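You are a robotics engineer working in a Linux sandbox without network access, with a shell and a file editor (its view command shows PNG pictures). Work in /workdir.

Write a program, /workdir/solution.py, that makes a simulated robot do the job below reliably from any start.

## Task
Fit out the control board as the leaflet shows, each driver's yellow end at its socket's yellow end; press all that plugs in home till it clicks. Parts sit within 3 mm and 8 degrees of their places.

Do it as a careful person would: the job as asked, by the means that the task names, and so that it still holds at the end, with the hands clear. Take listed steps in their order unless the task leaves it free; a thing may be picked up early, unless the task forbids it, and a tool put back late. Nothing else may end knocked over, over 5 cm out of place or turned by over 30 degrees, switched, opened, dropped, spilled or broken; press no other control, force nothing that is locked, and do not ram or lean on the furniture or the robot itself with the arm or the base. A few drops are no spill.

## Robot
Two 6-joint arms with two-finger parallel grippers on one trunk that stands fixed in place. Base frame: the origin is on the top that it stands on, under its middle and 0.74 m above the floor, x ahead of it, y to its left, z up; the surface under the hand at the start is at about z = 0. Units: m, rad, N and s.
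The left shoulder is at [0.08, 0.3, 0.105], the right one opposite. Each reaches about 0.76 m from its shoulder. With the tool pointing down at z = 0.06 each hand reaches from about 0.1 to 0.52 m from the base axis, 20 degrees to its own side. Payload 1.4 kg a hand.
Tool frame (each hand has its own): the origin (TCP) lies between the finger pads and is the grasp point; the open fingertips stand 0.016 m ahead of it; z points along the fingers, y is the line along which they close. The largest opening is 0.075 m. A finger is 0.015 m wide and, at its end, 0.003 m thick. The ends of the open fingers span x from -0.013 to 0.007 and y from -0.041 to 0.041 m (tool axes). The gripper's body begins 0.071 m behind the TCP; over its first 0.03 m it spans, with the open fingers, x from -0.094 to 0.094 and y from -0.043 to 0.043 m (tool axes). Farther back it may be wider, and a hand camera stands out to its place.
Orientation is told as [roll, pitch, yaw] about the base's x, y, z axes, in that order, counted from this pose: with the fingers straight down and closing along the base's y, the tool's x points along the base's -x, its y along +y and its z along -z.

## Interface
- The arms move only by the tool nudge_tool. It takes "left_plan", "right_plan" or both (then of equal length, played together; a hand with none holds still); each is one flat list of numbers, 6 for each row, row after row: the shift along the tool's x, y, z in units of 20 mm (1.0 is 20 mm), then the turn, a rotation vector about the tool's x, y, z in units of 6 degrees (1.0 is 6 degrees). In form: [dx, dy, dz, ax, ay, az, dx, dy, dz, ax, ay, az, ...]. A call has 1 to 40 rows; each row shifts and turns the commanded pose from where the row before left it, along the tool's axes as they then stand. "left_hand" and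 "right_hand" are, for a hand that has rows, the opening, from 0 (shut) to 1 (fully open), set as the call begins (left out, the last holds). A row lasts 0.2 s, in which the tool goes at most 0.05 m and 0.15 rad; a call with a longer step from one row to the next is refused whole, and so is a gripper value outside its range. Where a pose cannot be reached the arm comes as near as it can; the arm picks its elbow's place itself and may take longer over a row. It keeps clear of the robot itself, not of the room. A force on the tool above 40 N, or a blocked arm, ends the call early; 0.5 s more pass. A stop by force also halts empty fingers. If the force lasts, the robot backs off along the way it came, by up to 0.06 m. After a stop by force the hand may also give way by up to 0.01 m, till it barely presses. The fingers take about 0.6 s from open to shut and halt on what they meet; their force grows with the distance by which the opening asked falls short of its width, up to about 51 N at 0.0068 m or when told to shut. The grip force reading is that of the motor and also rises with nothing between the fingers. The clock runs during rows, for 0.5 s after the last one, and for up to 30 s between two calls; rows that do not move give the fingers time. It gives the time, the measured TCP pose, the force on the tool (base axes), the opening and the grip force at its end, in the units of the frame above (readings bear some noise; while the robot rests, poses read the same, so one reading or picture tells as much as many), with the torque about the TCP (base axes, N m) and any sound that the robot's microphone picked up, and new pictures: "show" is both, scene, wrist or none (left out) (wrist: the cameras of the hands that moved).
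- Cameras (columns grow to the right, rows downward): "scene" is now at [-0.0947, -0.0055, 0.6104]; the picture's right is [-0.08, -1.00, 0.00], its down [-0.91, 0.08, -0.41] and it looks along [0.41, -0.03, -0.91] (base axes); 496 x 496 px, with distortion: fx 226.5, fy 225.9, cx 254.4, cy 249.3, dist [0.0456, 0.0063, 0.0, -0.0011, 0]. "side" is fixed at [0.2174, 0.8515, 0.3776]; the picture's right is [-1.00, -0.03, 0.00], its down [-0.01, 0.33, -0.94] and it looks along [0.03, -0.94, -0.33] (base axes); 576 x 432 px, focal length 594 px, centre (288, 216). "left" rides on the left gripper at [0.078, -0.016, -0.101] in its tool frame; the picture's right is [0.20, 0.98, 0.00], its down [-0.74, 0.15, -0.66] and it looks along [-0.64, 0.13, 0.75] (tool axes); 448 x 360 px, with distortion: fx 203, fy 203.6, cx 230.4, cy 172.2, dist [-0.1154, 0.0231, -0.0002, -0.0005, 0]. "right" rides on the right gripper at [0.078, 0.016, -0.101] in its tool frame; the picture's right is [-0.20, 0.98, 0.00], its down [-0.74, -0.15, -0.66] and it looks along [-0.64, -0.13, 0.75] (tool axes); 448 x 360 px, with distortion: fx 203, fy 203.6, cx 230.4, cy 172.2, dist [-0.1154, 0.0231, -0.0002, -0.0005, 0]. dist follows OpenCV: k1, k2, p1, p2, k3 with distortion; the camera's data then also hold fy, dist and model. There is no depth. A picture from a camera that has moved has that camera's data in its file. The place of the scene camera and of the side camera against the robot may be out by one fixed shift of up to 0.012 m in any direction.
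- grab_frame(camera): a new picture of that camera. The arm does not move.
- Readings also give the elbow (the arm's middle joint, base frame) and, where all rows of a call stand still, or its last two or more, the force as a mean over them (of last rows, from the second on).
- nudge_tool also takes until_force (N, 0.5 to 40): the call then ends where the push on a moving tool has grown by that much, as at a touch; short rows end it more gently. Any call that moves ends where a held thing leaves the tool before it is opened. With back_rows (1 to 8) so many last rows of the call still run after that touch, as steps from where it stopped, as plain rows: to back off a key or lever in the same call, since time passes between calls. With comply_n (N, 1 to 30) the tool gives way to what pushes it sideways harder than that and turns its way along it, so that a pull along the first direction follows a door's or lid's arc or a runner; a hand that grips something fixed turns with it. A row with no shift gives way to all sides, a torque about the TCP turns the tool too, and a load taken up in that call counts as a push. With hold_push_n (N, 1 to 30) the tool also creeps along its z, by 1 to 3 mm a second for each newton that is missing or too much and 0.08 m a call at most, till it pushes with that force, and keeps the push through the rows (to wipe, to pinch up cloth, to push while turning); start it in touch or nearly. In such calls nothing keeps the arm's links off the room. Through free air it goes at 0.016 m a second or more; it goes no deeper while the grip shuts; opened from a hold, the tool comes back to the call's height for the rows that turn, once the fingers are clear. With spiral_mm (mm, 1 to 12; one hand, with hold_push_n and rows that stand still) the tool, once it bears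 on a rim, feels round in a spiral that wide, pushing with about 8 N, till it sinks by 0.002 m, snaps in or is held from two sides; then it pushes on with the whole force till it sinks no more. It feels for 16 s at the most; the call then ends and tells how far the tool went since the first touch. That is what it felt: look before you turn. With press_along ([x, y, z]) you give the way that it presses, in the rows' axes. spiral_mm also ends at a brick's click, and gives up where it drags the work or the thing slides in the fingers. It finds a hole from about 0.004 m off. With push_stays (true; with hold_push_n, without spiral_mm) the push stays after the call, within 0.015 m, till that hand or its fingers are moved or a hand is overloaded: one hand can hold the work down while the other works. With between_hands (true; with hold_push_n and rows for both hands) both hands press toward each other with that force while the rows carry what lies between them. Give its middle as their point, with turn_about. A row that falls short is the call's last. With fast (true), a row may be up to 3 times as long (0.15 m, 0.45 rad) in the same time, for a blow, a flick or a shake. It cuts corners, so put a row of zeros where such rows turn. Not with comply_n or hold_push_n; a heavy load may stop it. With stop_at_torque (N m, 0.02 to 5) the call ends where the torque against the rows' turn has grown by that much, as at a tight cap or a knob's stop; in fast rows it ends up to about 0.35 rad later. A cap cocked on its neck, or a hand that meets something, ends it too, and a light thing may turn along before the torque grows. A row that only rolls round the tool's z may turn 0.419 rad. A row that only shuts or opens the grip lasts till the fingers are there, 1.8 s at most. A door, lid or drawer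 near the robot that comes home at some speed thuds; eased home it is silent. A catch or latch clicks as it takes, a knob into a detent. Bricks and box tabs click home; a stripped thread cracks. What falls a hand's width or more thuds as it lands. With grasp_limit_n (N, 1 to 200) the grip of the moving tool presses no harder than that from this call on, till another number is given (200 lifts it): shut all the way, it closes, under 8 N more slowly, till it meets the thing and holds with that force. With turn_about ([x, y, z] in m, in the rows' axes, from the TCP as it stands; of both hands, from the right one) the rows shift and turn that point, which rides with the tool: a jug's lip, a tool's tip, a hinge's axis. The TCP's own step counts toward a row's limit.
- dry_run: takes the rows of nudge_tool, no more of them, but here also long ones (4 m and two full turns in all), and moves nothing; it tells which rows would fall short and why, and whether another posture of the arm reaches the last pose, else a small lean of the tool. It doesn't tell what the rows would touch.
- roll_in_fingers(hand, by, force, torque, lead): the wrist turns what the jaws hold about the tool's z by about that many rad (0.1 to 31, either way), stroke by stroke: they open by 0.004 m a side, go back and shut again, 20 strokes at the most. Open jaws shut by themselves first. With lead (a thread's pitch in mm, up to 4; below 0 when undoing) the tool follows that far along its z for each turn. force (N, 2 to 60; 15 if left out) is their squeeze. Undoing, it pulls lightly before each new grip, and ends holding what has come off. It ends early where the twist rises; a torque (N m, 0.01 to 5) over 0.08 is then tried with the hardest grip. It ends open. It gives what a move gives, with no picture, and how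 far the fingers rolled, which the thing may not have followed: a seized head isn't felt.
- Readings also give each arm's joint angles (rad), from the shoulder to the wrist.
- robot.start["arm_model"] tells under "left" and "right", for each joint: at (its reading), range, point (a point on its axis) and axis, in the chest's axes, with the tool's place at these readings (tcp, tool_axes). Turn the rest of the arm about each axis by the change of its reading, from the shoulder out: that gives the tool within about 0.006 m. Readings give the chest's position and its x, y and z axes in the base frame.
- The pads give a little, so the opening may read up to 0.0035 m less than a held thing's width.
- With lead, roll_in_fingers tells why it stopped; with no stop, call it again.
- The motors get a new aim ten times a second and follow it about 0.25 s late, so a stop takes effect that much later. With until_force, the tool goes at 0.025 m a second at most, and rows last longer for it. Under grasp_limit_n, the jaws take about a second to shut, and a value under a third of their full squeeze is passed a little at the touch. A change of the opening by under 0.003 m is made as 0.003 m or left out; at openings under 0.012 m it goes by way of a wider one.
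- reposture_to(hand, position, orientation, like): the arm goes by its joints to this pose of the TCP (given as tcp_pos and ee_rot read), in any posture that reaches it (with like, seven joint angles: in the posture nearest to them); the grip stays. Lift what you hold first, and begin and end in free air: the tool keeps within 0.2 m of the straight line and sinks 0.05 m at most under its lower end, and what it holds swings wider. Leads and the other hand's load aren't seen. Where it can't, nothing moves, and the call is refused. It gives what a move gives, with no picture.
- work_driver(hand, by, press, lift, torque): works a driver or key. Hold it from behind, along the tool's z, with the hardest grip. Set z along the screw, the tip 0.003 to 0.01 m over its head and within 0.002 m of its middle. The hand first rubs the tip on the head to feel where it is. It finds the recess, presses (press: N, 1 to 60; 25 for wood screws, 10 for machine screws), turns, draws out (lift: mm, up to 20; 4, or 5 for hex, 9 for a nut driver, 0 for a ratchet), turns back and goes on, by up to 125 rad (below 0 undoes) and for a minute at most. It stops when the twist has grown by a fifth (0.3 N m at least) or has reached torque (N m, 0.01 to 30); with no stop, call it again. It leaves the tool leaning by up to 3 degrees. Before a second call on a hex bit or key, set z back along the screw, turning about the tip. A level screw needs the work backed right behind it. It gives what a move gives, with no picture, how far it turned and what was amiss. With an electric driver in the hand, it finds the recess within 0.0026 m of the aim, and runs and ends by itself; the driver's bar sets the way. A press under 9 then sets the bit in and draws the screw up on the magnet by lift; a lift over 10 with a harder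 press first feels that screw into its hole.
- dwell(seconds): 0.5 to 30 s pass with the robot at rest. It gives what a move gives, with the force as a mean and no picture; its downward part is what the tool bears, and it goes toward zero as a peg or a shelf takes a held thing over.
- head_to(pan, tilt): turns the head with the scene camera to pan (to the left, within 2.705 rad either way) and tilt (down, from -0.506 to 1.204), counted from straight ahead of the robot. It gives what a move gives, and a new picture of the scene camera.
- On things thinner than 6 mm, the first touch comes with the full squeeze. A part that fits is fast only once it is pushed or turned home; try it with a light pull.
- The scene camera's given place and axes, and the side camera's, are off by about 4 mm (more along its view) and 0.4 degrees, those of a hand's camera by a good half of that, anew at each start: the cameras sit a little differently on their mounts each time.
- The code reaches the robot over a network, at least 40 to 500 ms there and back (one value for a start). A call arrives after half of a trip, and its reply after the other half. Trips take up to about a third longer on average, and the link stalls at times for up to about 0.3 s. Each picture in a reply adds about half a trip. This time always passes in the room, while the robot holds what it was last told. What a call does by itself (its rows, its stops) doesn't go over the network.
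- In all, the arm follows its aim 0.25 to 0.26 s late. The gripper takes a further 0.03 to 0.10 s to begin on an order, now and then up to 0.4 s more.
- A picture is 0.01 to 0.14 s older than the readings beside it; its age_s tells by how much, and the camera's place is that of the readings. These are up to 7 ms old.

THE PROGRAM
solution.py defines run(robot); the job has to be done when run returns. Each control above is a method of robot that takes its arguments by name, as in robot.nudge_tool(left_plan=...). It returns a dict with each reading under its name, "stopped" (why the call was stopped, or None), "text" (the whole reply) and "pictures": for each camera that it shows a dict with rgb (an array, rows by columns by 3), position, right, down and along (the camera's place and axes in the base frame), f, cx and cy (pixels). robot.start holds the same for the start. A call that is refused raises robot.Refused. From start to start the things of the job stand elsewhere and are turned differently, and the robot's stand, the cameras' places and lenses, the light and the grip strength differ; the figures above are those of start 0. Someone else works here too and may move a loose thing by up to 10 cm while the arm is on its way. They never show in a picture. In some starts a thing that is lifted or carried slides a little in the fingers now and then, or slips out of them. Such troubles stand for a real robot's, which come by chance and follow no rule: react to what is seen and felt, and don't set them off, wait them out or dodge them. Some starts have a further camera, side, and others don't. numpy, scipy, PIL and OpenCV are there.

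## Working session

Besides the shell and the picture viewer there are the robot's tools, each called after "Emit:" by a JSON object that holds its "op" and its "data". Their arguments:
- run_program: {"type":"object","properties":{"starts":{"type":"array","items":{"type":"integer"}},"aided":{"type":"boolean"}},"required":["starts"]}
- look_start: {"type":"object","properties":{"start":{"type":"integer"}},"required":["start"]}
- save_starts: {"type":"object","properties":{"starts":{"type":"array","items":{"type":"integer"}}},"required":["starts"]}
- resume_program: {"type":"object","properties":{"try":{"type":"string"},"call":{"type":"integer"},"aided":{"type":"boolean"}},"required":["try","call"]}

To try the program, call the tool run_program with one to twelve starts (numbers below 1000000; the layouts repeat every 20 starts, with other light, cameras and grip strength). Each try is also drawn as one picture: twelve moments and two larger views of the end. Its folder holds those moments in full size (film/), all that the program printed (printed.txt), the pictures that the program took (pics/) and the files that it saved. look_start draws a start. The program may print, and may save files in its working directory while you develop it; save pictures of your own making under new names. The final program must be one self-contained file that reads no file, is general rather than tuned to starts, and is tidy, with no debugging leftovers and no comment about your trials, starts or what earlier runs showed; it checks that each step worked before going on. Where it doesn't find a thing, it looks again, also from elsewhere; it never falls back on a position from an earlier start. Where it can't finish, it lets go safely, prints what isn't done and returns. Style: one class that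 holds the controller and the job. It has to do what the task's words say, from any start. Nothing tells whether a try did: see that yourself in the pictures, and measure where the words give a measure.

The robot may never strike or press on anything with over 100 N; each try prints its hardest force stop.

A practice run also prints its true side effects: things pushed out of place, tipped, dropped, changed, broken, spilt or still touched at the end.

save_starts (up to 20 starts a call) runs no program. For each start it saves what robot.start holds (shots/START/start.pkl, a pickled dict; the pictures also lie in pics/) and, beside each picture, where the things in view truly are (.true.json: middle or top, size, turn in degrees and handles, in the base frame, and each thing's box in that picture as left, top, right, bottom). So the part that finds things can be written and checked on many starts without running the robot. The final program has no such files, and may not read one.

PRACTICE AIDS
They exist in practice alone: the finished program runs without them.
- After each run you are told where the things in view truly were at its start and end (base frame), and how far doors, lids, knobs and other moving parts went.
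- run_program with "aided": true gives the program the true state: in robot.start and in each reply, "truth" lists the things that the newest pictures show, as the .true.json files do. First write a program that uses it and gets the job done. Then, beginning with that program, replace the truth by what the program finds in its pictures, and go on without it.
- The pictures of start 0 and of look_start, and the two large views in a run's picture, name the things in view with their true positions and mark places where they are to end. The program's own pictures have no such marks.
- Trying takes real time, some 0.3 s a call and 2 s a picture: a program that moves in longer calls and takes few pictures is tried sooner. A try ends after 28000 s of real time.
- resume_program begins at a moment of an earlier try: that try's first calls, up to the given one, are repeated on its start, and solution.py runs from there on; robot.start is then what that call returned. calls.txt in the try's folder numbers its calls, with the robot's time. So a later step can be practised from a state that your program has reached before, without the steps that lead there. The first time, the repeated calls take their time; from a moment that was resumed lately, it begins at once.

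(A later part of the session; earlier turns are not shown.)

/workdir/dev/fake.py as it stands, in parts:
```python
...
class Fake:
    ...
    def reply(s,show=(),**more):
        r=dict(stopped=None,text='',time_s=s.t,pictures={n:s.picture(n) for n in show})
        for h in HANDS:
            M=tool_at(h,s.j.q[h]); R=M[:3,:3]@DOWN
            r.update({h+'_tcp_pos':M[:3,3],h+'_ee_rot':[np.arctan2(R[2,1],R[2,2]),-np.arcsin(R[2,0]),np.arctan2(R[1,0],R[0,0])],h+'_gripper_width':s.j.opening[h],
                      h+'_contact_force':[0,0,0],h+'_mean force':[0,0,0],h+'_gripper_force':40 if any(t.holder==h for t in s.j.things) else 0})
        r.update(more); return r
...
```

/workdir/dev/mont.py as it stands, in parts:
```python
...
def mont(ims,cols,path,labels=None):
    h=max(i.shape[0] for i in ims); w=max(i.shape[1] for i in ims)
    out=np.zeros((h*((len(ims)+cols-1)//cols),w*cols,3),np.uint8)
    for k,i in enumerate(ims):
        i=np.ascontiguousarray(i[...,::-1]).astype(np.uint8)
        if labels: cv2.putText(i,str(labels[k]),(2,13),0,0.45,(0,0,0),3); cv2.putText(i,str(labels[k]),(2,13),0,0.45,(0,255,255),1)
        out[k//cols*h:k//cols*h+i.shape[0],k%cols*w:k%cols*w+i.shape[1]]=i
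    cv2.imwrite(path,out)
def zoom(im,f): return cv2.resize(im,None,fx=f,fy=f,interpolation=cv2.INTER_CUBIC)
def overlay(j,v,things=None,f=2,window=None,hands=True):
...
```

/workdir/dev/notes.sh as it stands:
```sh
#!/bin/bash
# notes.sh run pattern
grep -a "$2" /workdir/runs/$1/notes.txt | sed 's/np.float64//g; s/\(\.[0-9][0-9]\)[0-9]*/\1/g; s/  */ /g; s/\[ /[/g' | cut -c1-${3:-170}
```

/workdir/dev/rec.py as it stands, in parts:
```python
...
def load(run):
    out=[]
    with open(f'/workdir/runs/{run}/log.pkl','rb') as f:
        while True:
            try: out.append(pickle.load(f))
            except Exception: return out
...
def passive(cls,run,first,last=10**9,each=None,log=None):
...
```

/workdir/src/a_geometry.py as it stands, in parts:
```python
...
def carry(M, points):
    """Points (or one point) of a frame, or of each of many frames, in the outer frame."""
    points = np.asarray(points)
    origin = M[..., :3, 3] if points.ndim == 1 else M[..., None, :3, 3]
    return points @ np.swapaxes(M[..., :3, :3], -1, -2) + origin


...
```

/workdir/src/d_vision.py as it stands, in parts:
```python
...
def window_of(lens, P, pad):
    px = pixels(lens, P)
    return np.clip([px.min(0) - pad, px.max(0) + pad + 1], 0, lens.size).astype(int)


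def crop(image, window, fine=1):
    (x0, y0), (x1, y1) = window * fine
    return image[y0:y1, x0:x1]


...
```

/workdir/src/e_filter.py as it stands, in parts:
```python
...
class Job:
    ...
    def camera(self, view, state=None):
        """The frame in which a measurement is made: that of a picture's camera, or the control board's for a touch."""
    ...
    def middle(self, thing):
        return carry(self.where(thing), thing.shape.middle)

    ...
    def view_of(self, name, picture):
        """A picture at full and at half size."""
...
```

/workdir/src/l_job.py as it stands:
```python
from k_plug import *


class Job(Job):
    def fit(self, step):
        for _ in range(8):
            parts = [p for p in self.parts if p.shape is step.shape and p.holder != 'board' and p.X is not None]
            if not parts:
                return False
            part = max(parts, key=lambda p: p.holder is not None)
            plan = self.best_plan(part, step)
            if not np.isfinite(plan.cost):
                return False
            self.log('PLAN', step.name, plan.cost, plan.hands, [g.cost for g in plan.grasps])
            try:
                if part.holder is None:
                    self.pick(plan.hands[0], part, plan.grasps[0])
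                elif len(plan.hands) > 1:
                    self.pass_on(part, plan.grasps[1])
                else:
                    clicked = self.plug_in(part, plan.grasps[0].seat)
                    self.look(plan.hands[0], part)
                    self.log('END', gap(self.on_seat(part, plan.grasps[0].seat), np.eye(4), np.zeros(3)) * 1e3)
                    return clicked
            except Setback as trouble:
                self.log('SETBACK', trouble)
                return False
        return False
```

View /workdir/runs/019_start0/film.png

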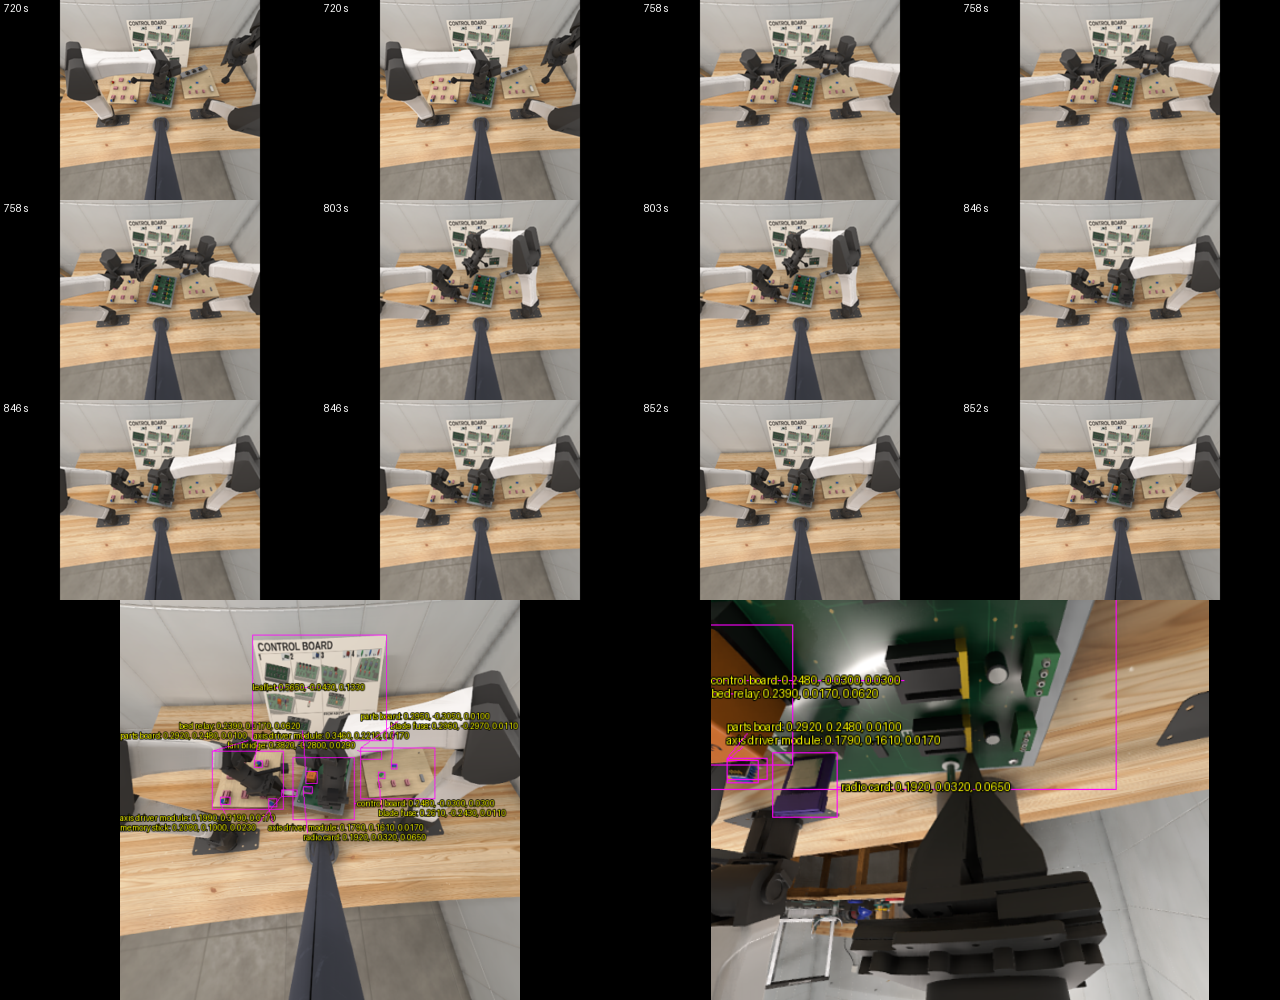

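```bash
cd /workdir; ls runs/019_start0/look | tr '\n' ' '; python3 -c "
import sys,glob; sys.path[:0]=['dev']
from rec import *; from mont import *
L=load('019_start0'); ims=[L[k][2]['pictures'][h]['rgb'] for k,h in ((45,'right'),(48,'left'),(53,'left'),(55,'right'),(58,'right'),(63,'right'))]
mont([zoom(i,1.3) for i in ims],3,'v/a.png')
F=sorted(glob.glob('runs/019_start0/look/*.jpg'))[6:]
mont([cv2.imread(f)[...,::-1] for f in F],3,'v/b.png',[f.split('/')[-1] for f in F])"
```

```text
0004_right.jpg 0009_right.jpg 0014_right.jpg 0021_right.jpg 0023_right.jpg 0026_left.jpg 0031_left.jpg 0036_left.jpg 0044_left.jpg 0045_right.jpg 0048_left.jpg 0053_left.jpg 0055_right.jpg 0058_right.jpg 0063_right.jpg 
```

View /workdir/v/a.png

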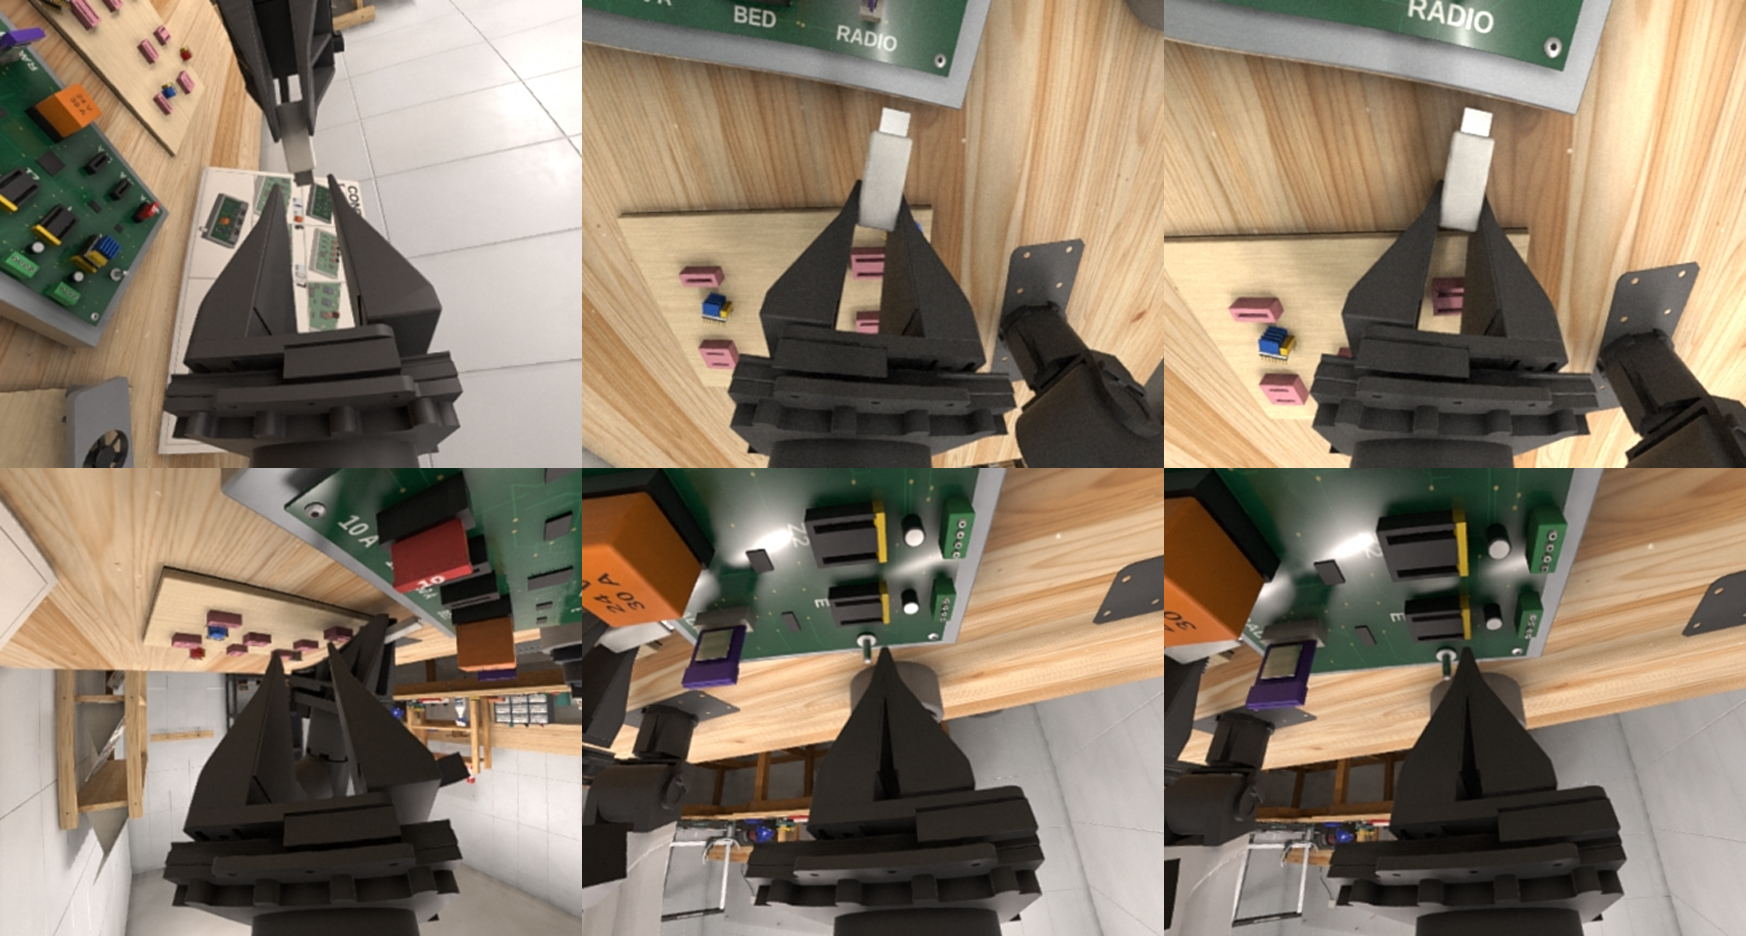

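View /workdir/v/b.png

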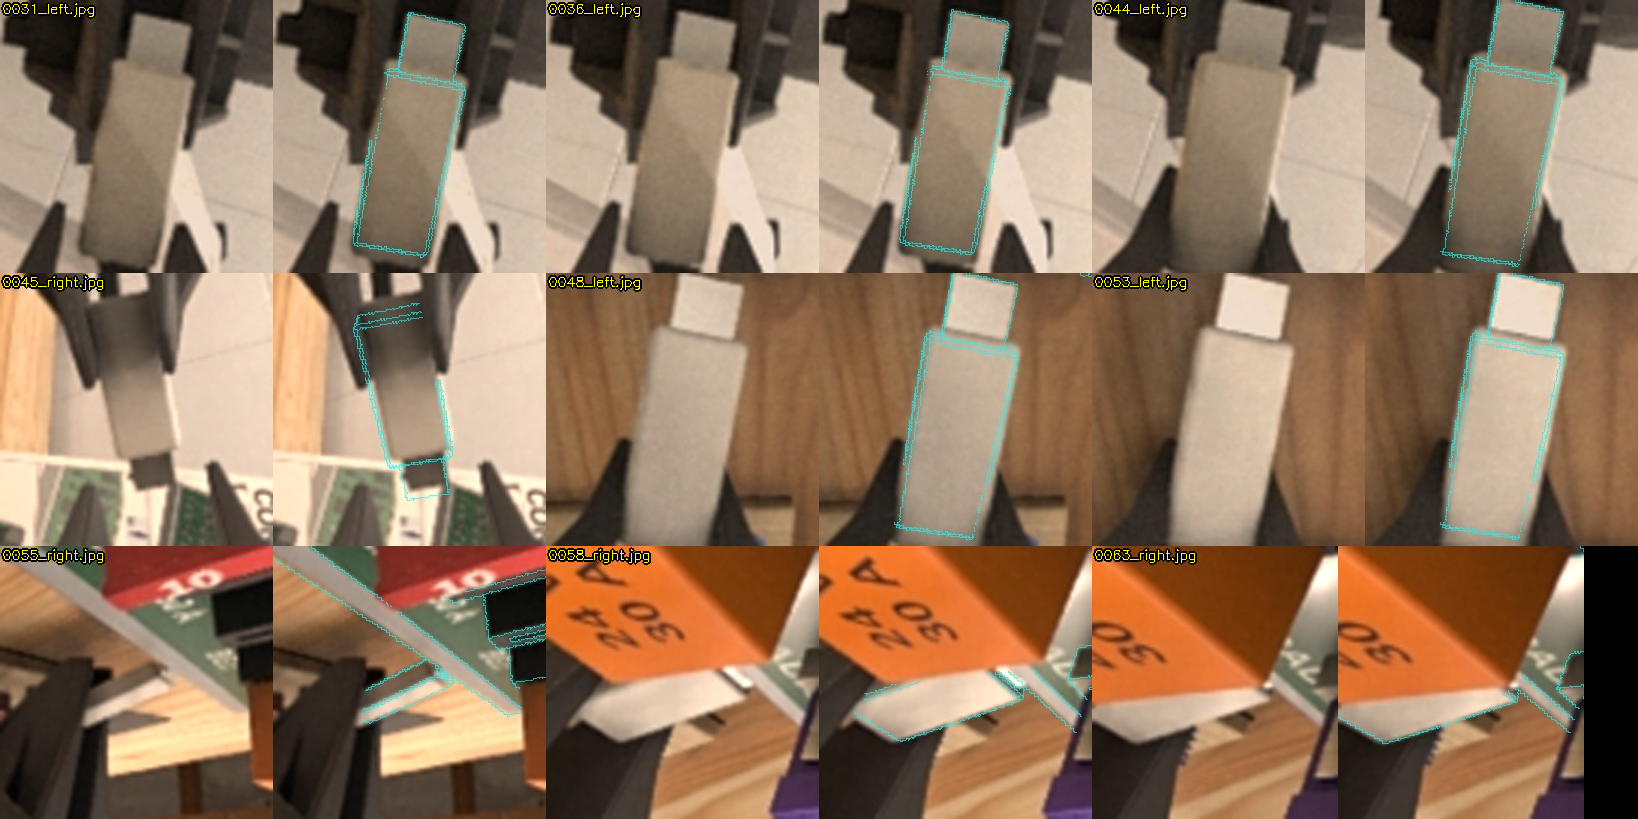

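```bash
cd /workdir; cat > dev/t38.py <<'E'
from rec import *
from l_job import *
from mont import *
ims=[];lab=[]
for run,first,calls in (('018_start0',0,(23,26,45)),('019_start0',0,(23,45))):
    for n in calls:
        j=passive(Job,run,first,n); p=[p for p in j.parts if p.holder=='board'][0]
        for h,pic in j.reply['pictures'].items():
            v=j.view_of(h,pic); m=carry(inv(j.camera(v)),j.middle(p)); w=window_of(v.lens,m[None],30)
            if np.diff(w,axis=0).min()>10: ims+=[zoom(np.clip(crop(v.rgb,w),0,255).astype(np.uint8),5),overlay(j,v,[p,j.board],5,w)]; lab+=[run+str(n),'']
print(p.X); mont(ims,4,'v/a.png',lab)
E
python3 dev/t38.py; dev/notes.sh 017_start0 "SEAT\|snap" | head -12; cat runs/017_start0/printed.txt | tail -3
```

```text
[[ 1.   -0.02 -0.   -0.07]
 [ 0.02  1.   -0.05  0.03]
 [ 0.    0.05  1.    0.06]
 [ 0.    0.    0.    1.  ]]
322 146 SEAT [0.19 0.19 12.51 8.4 1.78 -0.86]
331 155 SEAT [-0.54 1.27 8.7 10.95 1.87 -6.16]
341 165 SEAT [-0.51 -0.7 7.85 5.39 5.56 -8.21]
353 176 SEAT [-0.63 0.17 8.01 4.56 4.08 -2.19]
364 187 SEAT [-0.62 -0.34 7.93 8.04 -0.51 -18.44]
375 198 SEAT [-0.16 -1.12 8.12 5.32 1.02 6.05]
386 206 SEAT [1.62 1.27 8.98 26.84 -0.75 2.75]
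390 209 SEAT [1.97 1.41 8.85 55.22 -9.89 16.13]
416 231 SEAT [2.06 1.53 9.09 54.88 -4.37 18.23] False
486 283 SEAT [-0.47 0.47 9.5 8.89 5.03 2.56]
494 290 SEAT [0.11 -0.6 6.5 5.23 -2.2 -2.02]
505 301 SEAT [0.13 -0.39 5.51 -4.09 -7.28 1.6 ]
relay True
radio card True
fan bridge False
```

View /workdir/v/a.png

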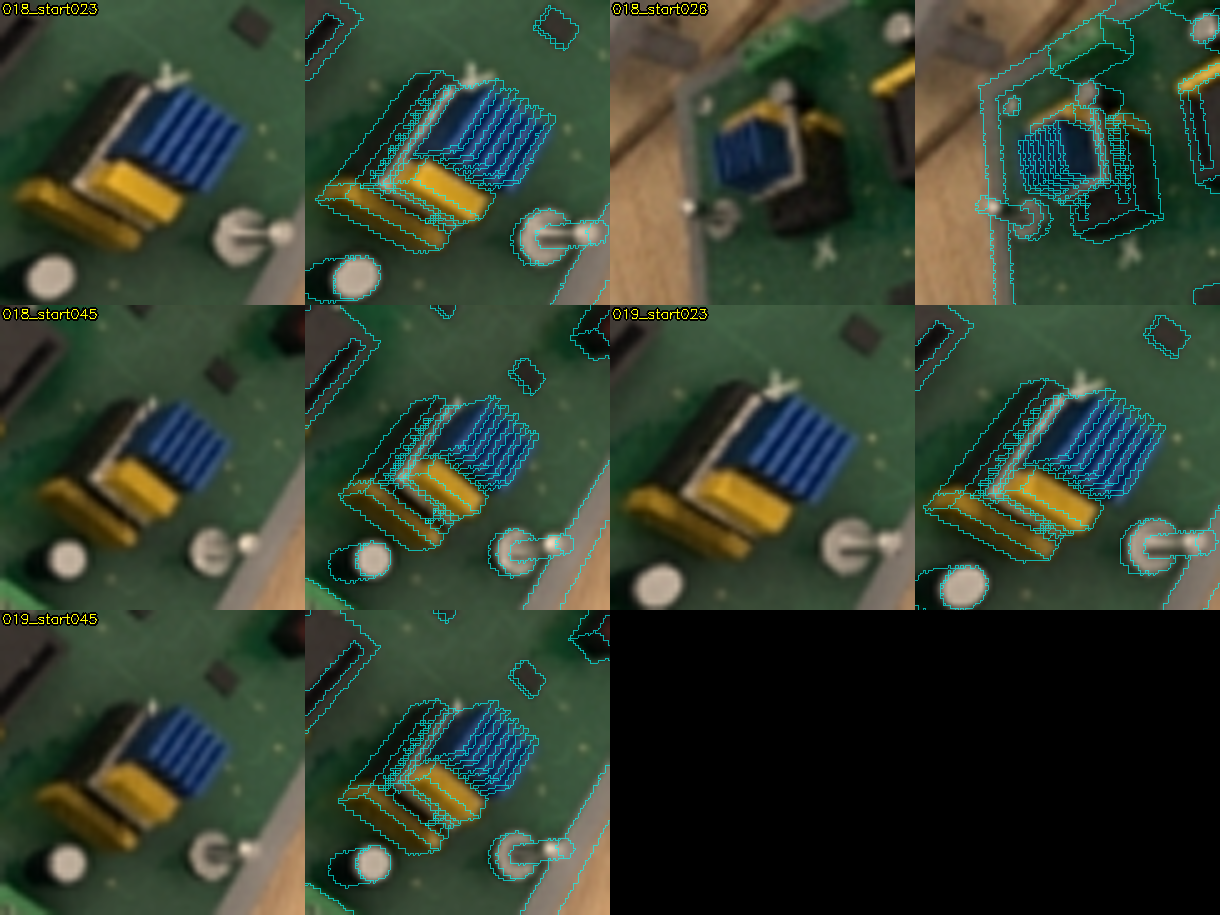

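```bash
cd /workdir; ls; wc -l src/*.py dev/*.py
```

```text
dev
pics
runs
shots
solution.py
src
start0
v
   202 src/a_geometry.py
   108 src/b_shapes.py
   179 src/c_models.py
   382 src/d_vision.py
   230 src/e_filter.py
   133 src/f_motion.py
   100 src/g_survey.py
   203 src/h_parts.py
   139 src/i_grasps.py
   178 src/j_handle.py
   177 src/k_plug.py
    28 src/l_job.py
    12 dev/armerr.py
    22 dev/armerr2.py
    69 dev/base.py
    74 dev/fake.py
    38 dev/fitb.py
    19 dev/fitb2.py
    10 dev/fitb3.py
    14 dev/fitb4.py
    15 dev/fitf.py
    40 dev/fitf2.py
    25 dev/fitp.py
    32 dev/fitt.py
    69 dev/models.py
    20 dev/mont.py
    24 dev/prep11.py
     5 dev/prep12.py
    81 dev/rec.py
    15 dev/rect.py
    22 dev/replay4.py
    30 dev/shapefit.py
    11 dev/sol_main.py
     4 dev/sub.py
    17 dev/surv.py
    12 dev/t1.py
     8 dev/t10.py
     8 dev/t11.py
    11 dev/t12.py
    19 dev/t13.py
     7 dev/t14.py
    21 dev/t15.py
    25 dev/t16.py
    30 dev/t17.py
    20 dev/t18.py
    10 dev/t19.py
    10 dev/t2.py
    11 dev/t20.py
    13 dev/t21.py
    21 dev/t22.py
    18 dev/t23.py
    24 dev/t24.py
     5 dev/t25.py
    15 dev/t26.py
    13 dev/t27.py
    12 dev/t28.py
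    14 dev/t29.py
    12 dev/t3.py
    17 dev/t30.py
    15 dev/t31.py
    18 dev/t32.py
     4 dev/t33.py
     8 dev/t34.py
     6 dev/t35.py
     7 dev/t36.py
    10 dev/t37.py
    11 dev/t38.py
     7 dev/t4.py
    24 dev/t5.py
    27 dev/t6.py
    13 dev/t7.py
    24 dev/t8.py
    32 dev/t9.py
    24 dev/tcoarse.py
    19 dev/tcol.py
     6 dev/tfake.py
    11 dev/tfing.py
     7 dev/tleaf.py
    44 dev/tour.py
    13 dev/tplan.py
   250 dev/vis.py
  3663 total
```

```bash
cd /workdir; cat src/a_geometry.py src/b_shapes.py
```

```text
"""Fits out the control board with two arms.

Everything is found by matching drawn models against the pictures. One Kalman filter holds the places of all
things and the errors of both arms. A part that lies the wrong way for its socket is passed from hand to hand
till one hand can plug it in. Models are written in mm; all else is in m, rad and N.
"""
import cv2
import numpy as np

F32 = np.float32
MM = 1e-3
X_AXIS, Y_AXIS, Z_AXIS = np.eye(3)
SKEW = -np.cross(np.eye(3)[:, None], np.eye(3)).reshape(3, 9)
DOWN = np.diag([-1.0, 1.0, -1.0])


class Record:
    """Named values."""

    def __init__(self, **values):
        vars(self).update(values)


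# ---------------------------------------------------------------- poses

def norm(v):
    return np.linalg.norm(v, axis=-1)


def unit(v):
    return np.asarray(v, float) / norm(v)[..., None]


def rot(v):
    """Rotation matrices of rotation vectors."""
    v = np.asarray(v, float)
    angle = norm(v)[..., None, None] + 1e-12
    cross = (v @ SKEW).reshape(v.shape + (3,))
    return np.eye(3) + np.sin(angle) / angle * cross + (1 - np.cos(angle)) / angle ** 2 * (cross @ cross)


def spin(axis, angle):
    return rot(np.multiply.outer(angle, axis))


def turn_of(R):
    """Rotation vectors of rotation matrices."""
    vectors = [cv2.Rodrigues(r)[0] for r in np.reshape(R, (-1, 3, 3))]
    return np.reshape(vectors, R.shape[:-1])


def facing(d):
    """A rotation whose z axis is d."""
    d = unit(d)
    x = unit(np.cross(np.where(abs(d[..., 1:2]) < 0.9, Y_AXIS, X_AXIS), d))
    return np.stack([x, np.cross(d, x), d], -1)


def pose(R=np.eye(3), p=(0, 0, 0)):
    M = np.zeros(np.broadcast_shapes(np.shape(R)[:-2], np.shape(p)[:-1]) + (4, 4))
    M[..., :3, :3], M[..., :3, 3], M[..., 3, 3] = R, p, 1
    return M


def shifted(M, d):
    return pose(M[..., :3, :3], M[..., :3, 3] + d)


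def inv(M):
    R = np.swapaxes(M[..., :3, :3], -1, -2)
    return pose(R, -(R @ M[..., :3, 3:])[..., 0])


def carry(M, points):
    """Points (or one point) of a frame, or of each of many frames, in the outer frame."""
    points = np.asarray(points)
    origin = M[..., :3, 3] if points.ndim == 1 else M[..., None, :3, 3]
    return points @ np.swapaxes(M[..., :3, :3], -1, -2) + origin


def twist(d, pivot):
    """The motion that turns by d[3:] about the pivot and shifts by d[:3]."""
    R = rot(d[..., 3:])
    return pose(R, d[..., :3] + pivot - R @ pivot)


def gap(A, B, pivot):
    """The twist about the pivot that takes B to A."""
    D = A @ inv(B)
    return np.concatenate([carry(D, pivot) - pivot, turn_of(D[..., :3, :3])], -1)


def straight(A, B, step=0.03, turn=0.12):
    """Poses on the straight way from A to B."""
    d = gap(B, A, A[:3, 3])
    rows = max(1, int(np.ceil(max(norm(d[:3]) / step, norm(d[3:]) / turn))))
    return twist(np.linspace(0, 1, rows + 1)[:, None] * d, A[:3, 3]) @ A


def scatter(shift, turn, R=np.eye(3)):
    """Covariance of a twist with these deviations along the axes of R."""
    axes = np.kron(np.eye(2), R)
    return axes @ np.diag(np.r_[np.broadcast_to(shift, 3), np.broadcast_to(turn, 3)] ** 2) @ axes.T


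def cheapest_way(cost):
    """The cheapest chain of at most six steps from node 0 to node 1, or None."""
    total, ways = cost[0].copy(), [[0, k] for k in range(len(cost))]
    for _ in range(5):
        longer = total[:, None] + cost
        ways = [ways[j] + [k] if longer[j, k] < total[k] else ways[k] for k, j in enumerate(longer.argmin(0))]
        total = np.minimum(total, longer.min(0))
    return ways[1] if np.isfinite(total[1]) else None


# ---------------------------------------------------------------- arms

HANDS = ('left', 'right')
OTHER = {'left': 'right', 'right': 'left'}
SIDE = {'left': 1, 'right': -1}
SHOULDER, UPPER_ARM, FOREARM, WRIST = 0.02, 0.264, 0.25224, 0.074
TOOL = np.array([0.044, 0, 0.1663])
JOINT_AXES = np.array([Z_AXIS, Y_AXIS, Y_AXIS, Y_AXIS, X_AXIS, Z_AXIS])
LINKS = np.array([SHOULDER * X_AXIS, UPPER_ARM * Z_AXIS, FOREARM * Z_AXIS, WRIST * Z_AXIS, 0 * Z_AXIS, TOOL])
LINK_MASSES = np.array([0, 1.3, 0.9, 0.45, 0.35, 0.7])
JOINT_LOW = np.array([-2.5, -1.5359, 0.25, -1.2957, -1.45, -2.0595])
JOINT_HIGH = np.array([2.5, 2.0595, 2.8141, 1.7760, 1.45, 2.0595])
JOINT_STIFFNESS = np.array([80, 80, 80, 10, 10, 10])
FULL_OPENING = 0.075


def arm_base(hand):
    return np.array([0.06, 0.3 * SIDE[hand], 0.105])


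def link_frames(hand, q):
    """The frames at the six joints, each turned with its link, and last that of the tool."""
    turns, M, frames = pose(rot(q[..., None] * JOINT_AXES)), pose(p=arm_base(hand)), []
    for k, link in enumerate(pose(p=LINKS)):
        frames.append(M @ turns[..., k, :, :])
        M = frames[-1] @ link
    return np.stack(frames + [M], -3)


def tool_at(hand, q):
    return link_frames(hand, q)[..., -1, :, :]


def joints_for(hand, M):
    """Joint angles for tool poses, and the room left to the nearest limit (below 0: out of reach)."""
    R = M[..., :3, :3]
    wrist, z = M[..., :3, 3] - R @ TOOL - arm_base(hand), R[..., 2]
    swing = np.arctan2(wrist[..., 1], wrist[..., 0])
    c, s = np.cos(swing), np.sin(swing)
    pitch = np.arctan2(-c * z[..., 0] - s * z[..., 1], -z[..., 2]) + np.pi
    yaw = np.arcsin(np.clip(s * z[..., 0] - c * z[..., 1], -1, 1))
    axis = np.stack([c * np.cos(pitch), s * np.cos(pitch), -np.sin(pitch)], -1)
    roll = -np.arctan2((axis * R[..., 1]).sum(-1), (axis * R[..., 0]).sum(-1))
    out = norm(wrist[..., :2]) - SHOULDER - WRIST * np.sin(pitch)
    up = wrist[..., 2] - WRIST * np.cos(pitch)
    stretch = (out ** 2 + up ** 2 - UPPER_ARM ** 2 - FOREARM ** 2) / (2 * UPPER_ARM * FOREARM)
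    elbow = np.arccos(np.clip(stretch, -1, 1))
    lift = np.arctan2(out, up) - np.arctan2(FOREARM * np.sin(elbow), UPPER_ARM + FOREARM * np.cos(elbow))
    q = np.stack([swing, lift, elbow, pitch - lift - elbow, yaw, roll], -1)
    return q, joint_room(q) - np.maximum(stretch - 1, 0)


def gravity_torques(hand, q):
    frames = link_frames(hand, q)
    joints = frames[..., :6, :3, 3]
    centres = joints + (frames[..., :6, :3, :3] @ (LINKS / 2)[..., None])[..., 0]
    moment = np.cumsum((centres * LINK_MASSES[:, None])[..., ::-1, :], -2)[..., ::-1, :]
    lever = moment - joints * np.cumsum(LINK_MASSES[::-1])[::-1, None]
    axes = (frames[..., :6, :3, :3] @ JOINT_AXES[..., None])[..., 0]
    return 9.81 * (axes[..., 1] * lever[..., 0] - axes[..., 0] * lever[..., 1])


def strain(hand, q, point, force):
    """How far the joints' aims must lie beyond a posture for a point to press with a force."""
    frames = link_frames(hand, q)[..., :6, :3, :]
    axes = (frames[..., :3] @ JOINT_AXES[..., None])[..., 0]
    return np.cross(axes, point[..., None, :] - frames[..., 3]) @ force / JOINT_STIFFNESS


def joint_room(q):
    return np.minimum(q - JOINT_LOW, JOINT_HIGH - q).min(-1)


def rows_for(path):
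    """The plan of nudge_tool that leads along tool poses."""
    steps = inv(path[:-1]) @ path[1:]
    return np.c_[steps[:, :3, 3] / 0.02, turn_of(steps[:, :3, :3]) / np.radians(6)]


def tool_reading(reply, hand):
    roll, pitch, yaw = reply[hand + '_ee_rot']
    return pose(spin(Z_AXIS, yaw) @ spin(Y_AXIS, pitch) @ spin(X_AXIS, roll) @ DOWN, reply[hand + '_tcp_pos'])


def camera_reading(picture):
    u, _, vt = np.linalg.svd(np.array([picture['right'], picture['down'], picture['along']]).T)
    return pose(u @ vt, picture['position'])
from a_geometry import *


# ---------------------------------------------------------------- shapes

PAINT = dict(
    unknown=(0, 0, 0), blue=(42, 80, 138), red=(150, 33, 27), yellow=(185, 140, 36), white=(190, 170, 148),
    black=(46, 39, 32), gold=(135, 98, 40), steel=(168, 152, 134), orange=(200, 99, 36), purple=(80, 46, 104),
    green=(58, 141, 71), scarlet=(196, 56, 50), pcb=(45, 95, 60), case=(150, 150, 155), slot=(15, 15, 15),
    cream=(205, 195, 170), terminal=(65, 135, 80), pink=(195, 118, 122), grey=(130, 120, 110),
    ply=(225, 186, 140), paper=(218, 193, 166), wood=(205, 160, 115), ivory=(218, 196, 172), finger=(62, 58, 55),
    shield=(160, 130, 96), grain=(190, 134, 88))


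def span(centre, size):
    return centre - size / 2, centre + size / 2


def piece(verts, normals, sides, paint):
    verts, normals = np.array(verts) * MM, unit(normals)
    return Record(verts=verts, normals=normals, offsets=(verts @ normals.T).max(0), sides=sides, paint=paint)


def wedge(low, high, paint='unknown'):
    """The body between two rectangles, each (z, x0, x1, y0, y1)."""
    k = np.subtract(high[1:], low[1:]) / (high[0] - low[0])
    normals = [[-1, 0, k[0]], [1, 0, -k[1]], [0, -1, k[2]], [0, 1, -k[3]], [0, 0, -1], [0, 0, 1]]
    return piece([[x, y, r[0]] for r in (low, high) for x in r[1:3] for y in r[3:]], normals, range(6), paint)


def block(x, y, z, paint='unknown'):
    return wedge((z[0], *x, *y), (z[1], *x, *y), paint)


def bevelled(x, y, z, bevel, paint):
    corners = block(x, y, z).verts / MM
    inward = np.sign(corners.mean(0) - corners) * bevel
    normals = sorted((n for n in np.array([*np.ndindex(3, 3, 3)]) - 1 if 0 < n @ n < 3), key=norm)
    return piece(np.vstack([corners + inward * (1 - axis) for axis in np.eye(3)]), normals, range(18), paint)


def rod(x, y, radius, z, paint, faces=10):
    angles = np.arange(faces) * 2 * np.pi / faces
    corner = radius / np.sqrt(np.sinc(2 / faces))
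    verts = [[x + corner * np.cos(a), y + corner * np.sin(a), h] for a in angles + np.pi / faces for h in z]
    normals = np.r_[np.c_[np.cos(angles), np.sin(angles), 0 * angles], [-Z_AXIS, Z_AXIS]]
    return piece(verts, normals, [6] * faces + [4, 5], paint)


def solid(pieces, bounds=None, **more):
    """A shape of convex pieces; bounds are six-sided pieces that stand for it in collision checks.

    Faces of one paint that look the same way share a key, as they share their shade. Key 0 is the background,
    key 1 what cannot be predicted.
    """
    keys = [('wood', -1), ('unknown', 0)]
    for p in pieces:
        own = [(p.paint, side * (p.paint != 'unknown')) for side in p.sides]
        keys += [k for k in dict.fromkeys(own) if k not in keys]
        p.ids = np.array([keys.index(k) for k in own], np.uint8)
    verts = np.vstack([p.verts for p in pieces])
    middle = (verts.min(0) + verts.max(0)) / 2
    names = sorted({k[0] for k in keys[2:]})
    bounds = bounds or pieces
    shape = Record(
        pieces=pieces, keys=keys, verts=verts, middle=middle, radius=norm(verts - middle).max(), names=names,
        firsts=np.cumsum([0] + [len(p.verts) for p in pieces[:-1]]), stencils=None, grasps=None,
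        colours=np.array([PAINT[k[0]] for k in keys], F32),
        named=np.array([[paint == name and side >= 0 for name in names] for paint, side in keys], F32),
        planes=np.array([np.c_[p.normals, -p.offsets] for p in bounds]), corners=np.array([p.verts for p in bounds]))
    if 'kind' in more:
        shape.skin = skin(shape.corners, shape.radius / 6)
        shape.top = Z_AXIS * verts[:, 2].max()
        shape.core = middle - Z_AXIS * verts[:, 2].min() / 2
    vars(shape).update(more)
    return shape


def walls_of(shape, X):
    """The bounds of a shape at a pose: their planes and their corners."""
    return shape.planes @ inv(X), carry(X, shape.corners)


def joined(walls):
    return tuple(np.concatenate(part) for part in zip(*walls))


def clearance(walls, points, radii=0, beyond=0.03):
    """How far each set of balls stays off the walls, counted up to a distance."""
    planes, corners = walls
    flat = points.reshape(-1, 3)
    reach = beyond + np.max(radii)
    near = ((corners.min(1) < flat.max(0) + reach) & (corners.max(1) > flat.min(0) - reach)).all(1)
    coords, room = np.vstack([flat.T, np.ones(len(flat))]).astype(F32), np.full(len(flat), reach, F32)
    for sides in planes[near].astype(F32):
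        np.minimum(room, (sides @ coords).max(0), out=room)
    return np.minimum((room.reshape(points.shape[:-1]) - radii).min(-1), beyond)


def skin(corners, step):
    """Points on the surface of six-sided pieces."""
    points = []
    for c in np.reshape(corners, (-1, 2, 2, 2, 3)):
        counts = [int(norm(np.diff(c, axis=k)).max() / step) + 2 for k in range(3)]
        w = [np.linspace([1, 0], [0, 1], n) for n in counts]
        inner = np.pad(np.ones(np.subtract(counts, 2), bool), 1)
        points.append(np.einsum('ai,bj,ck,ijkd->abcd', *w, c)[~inner])
    return np.vstack(points)
```

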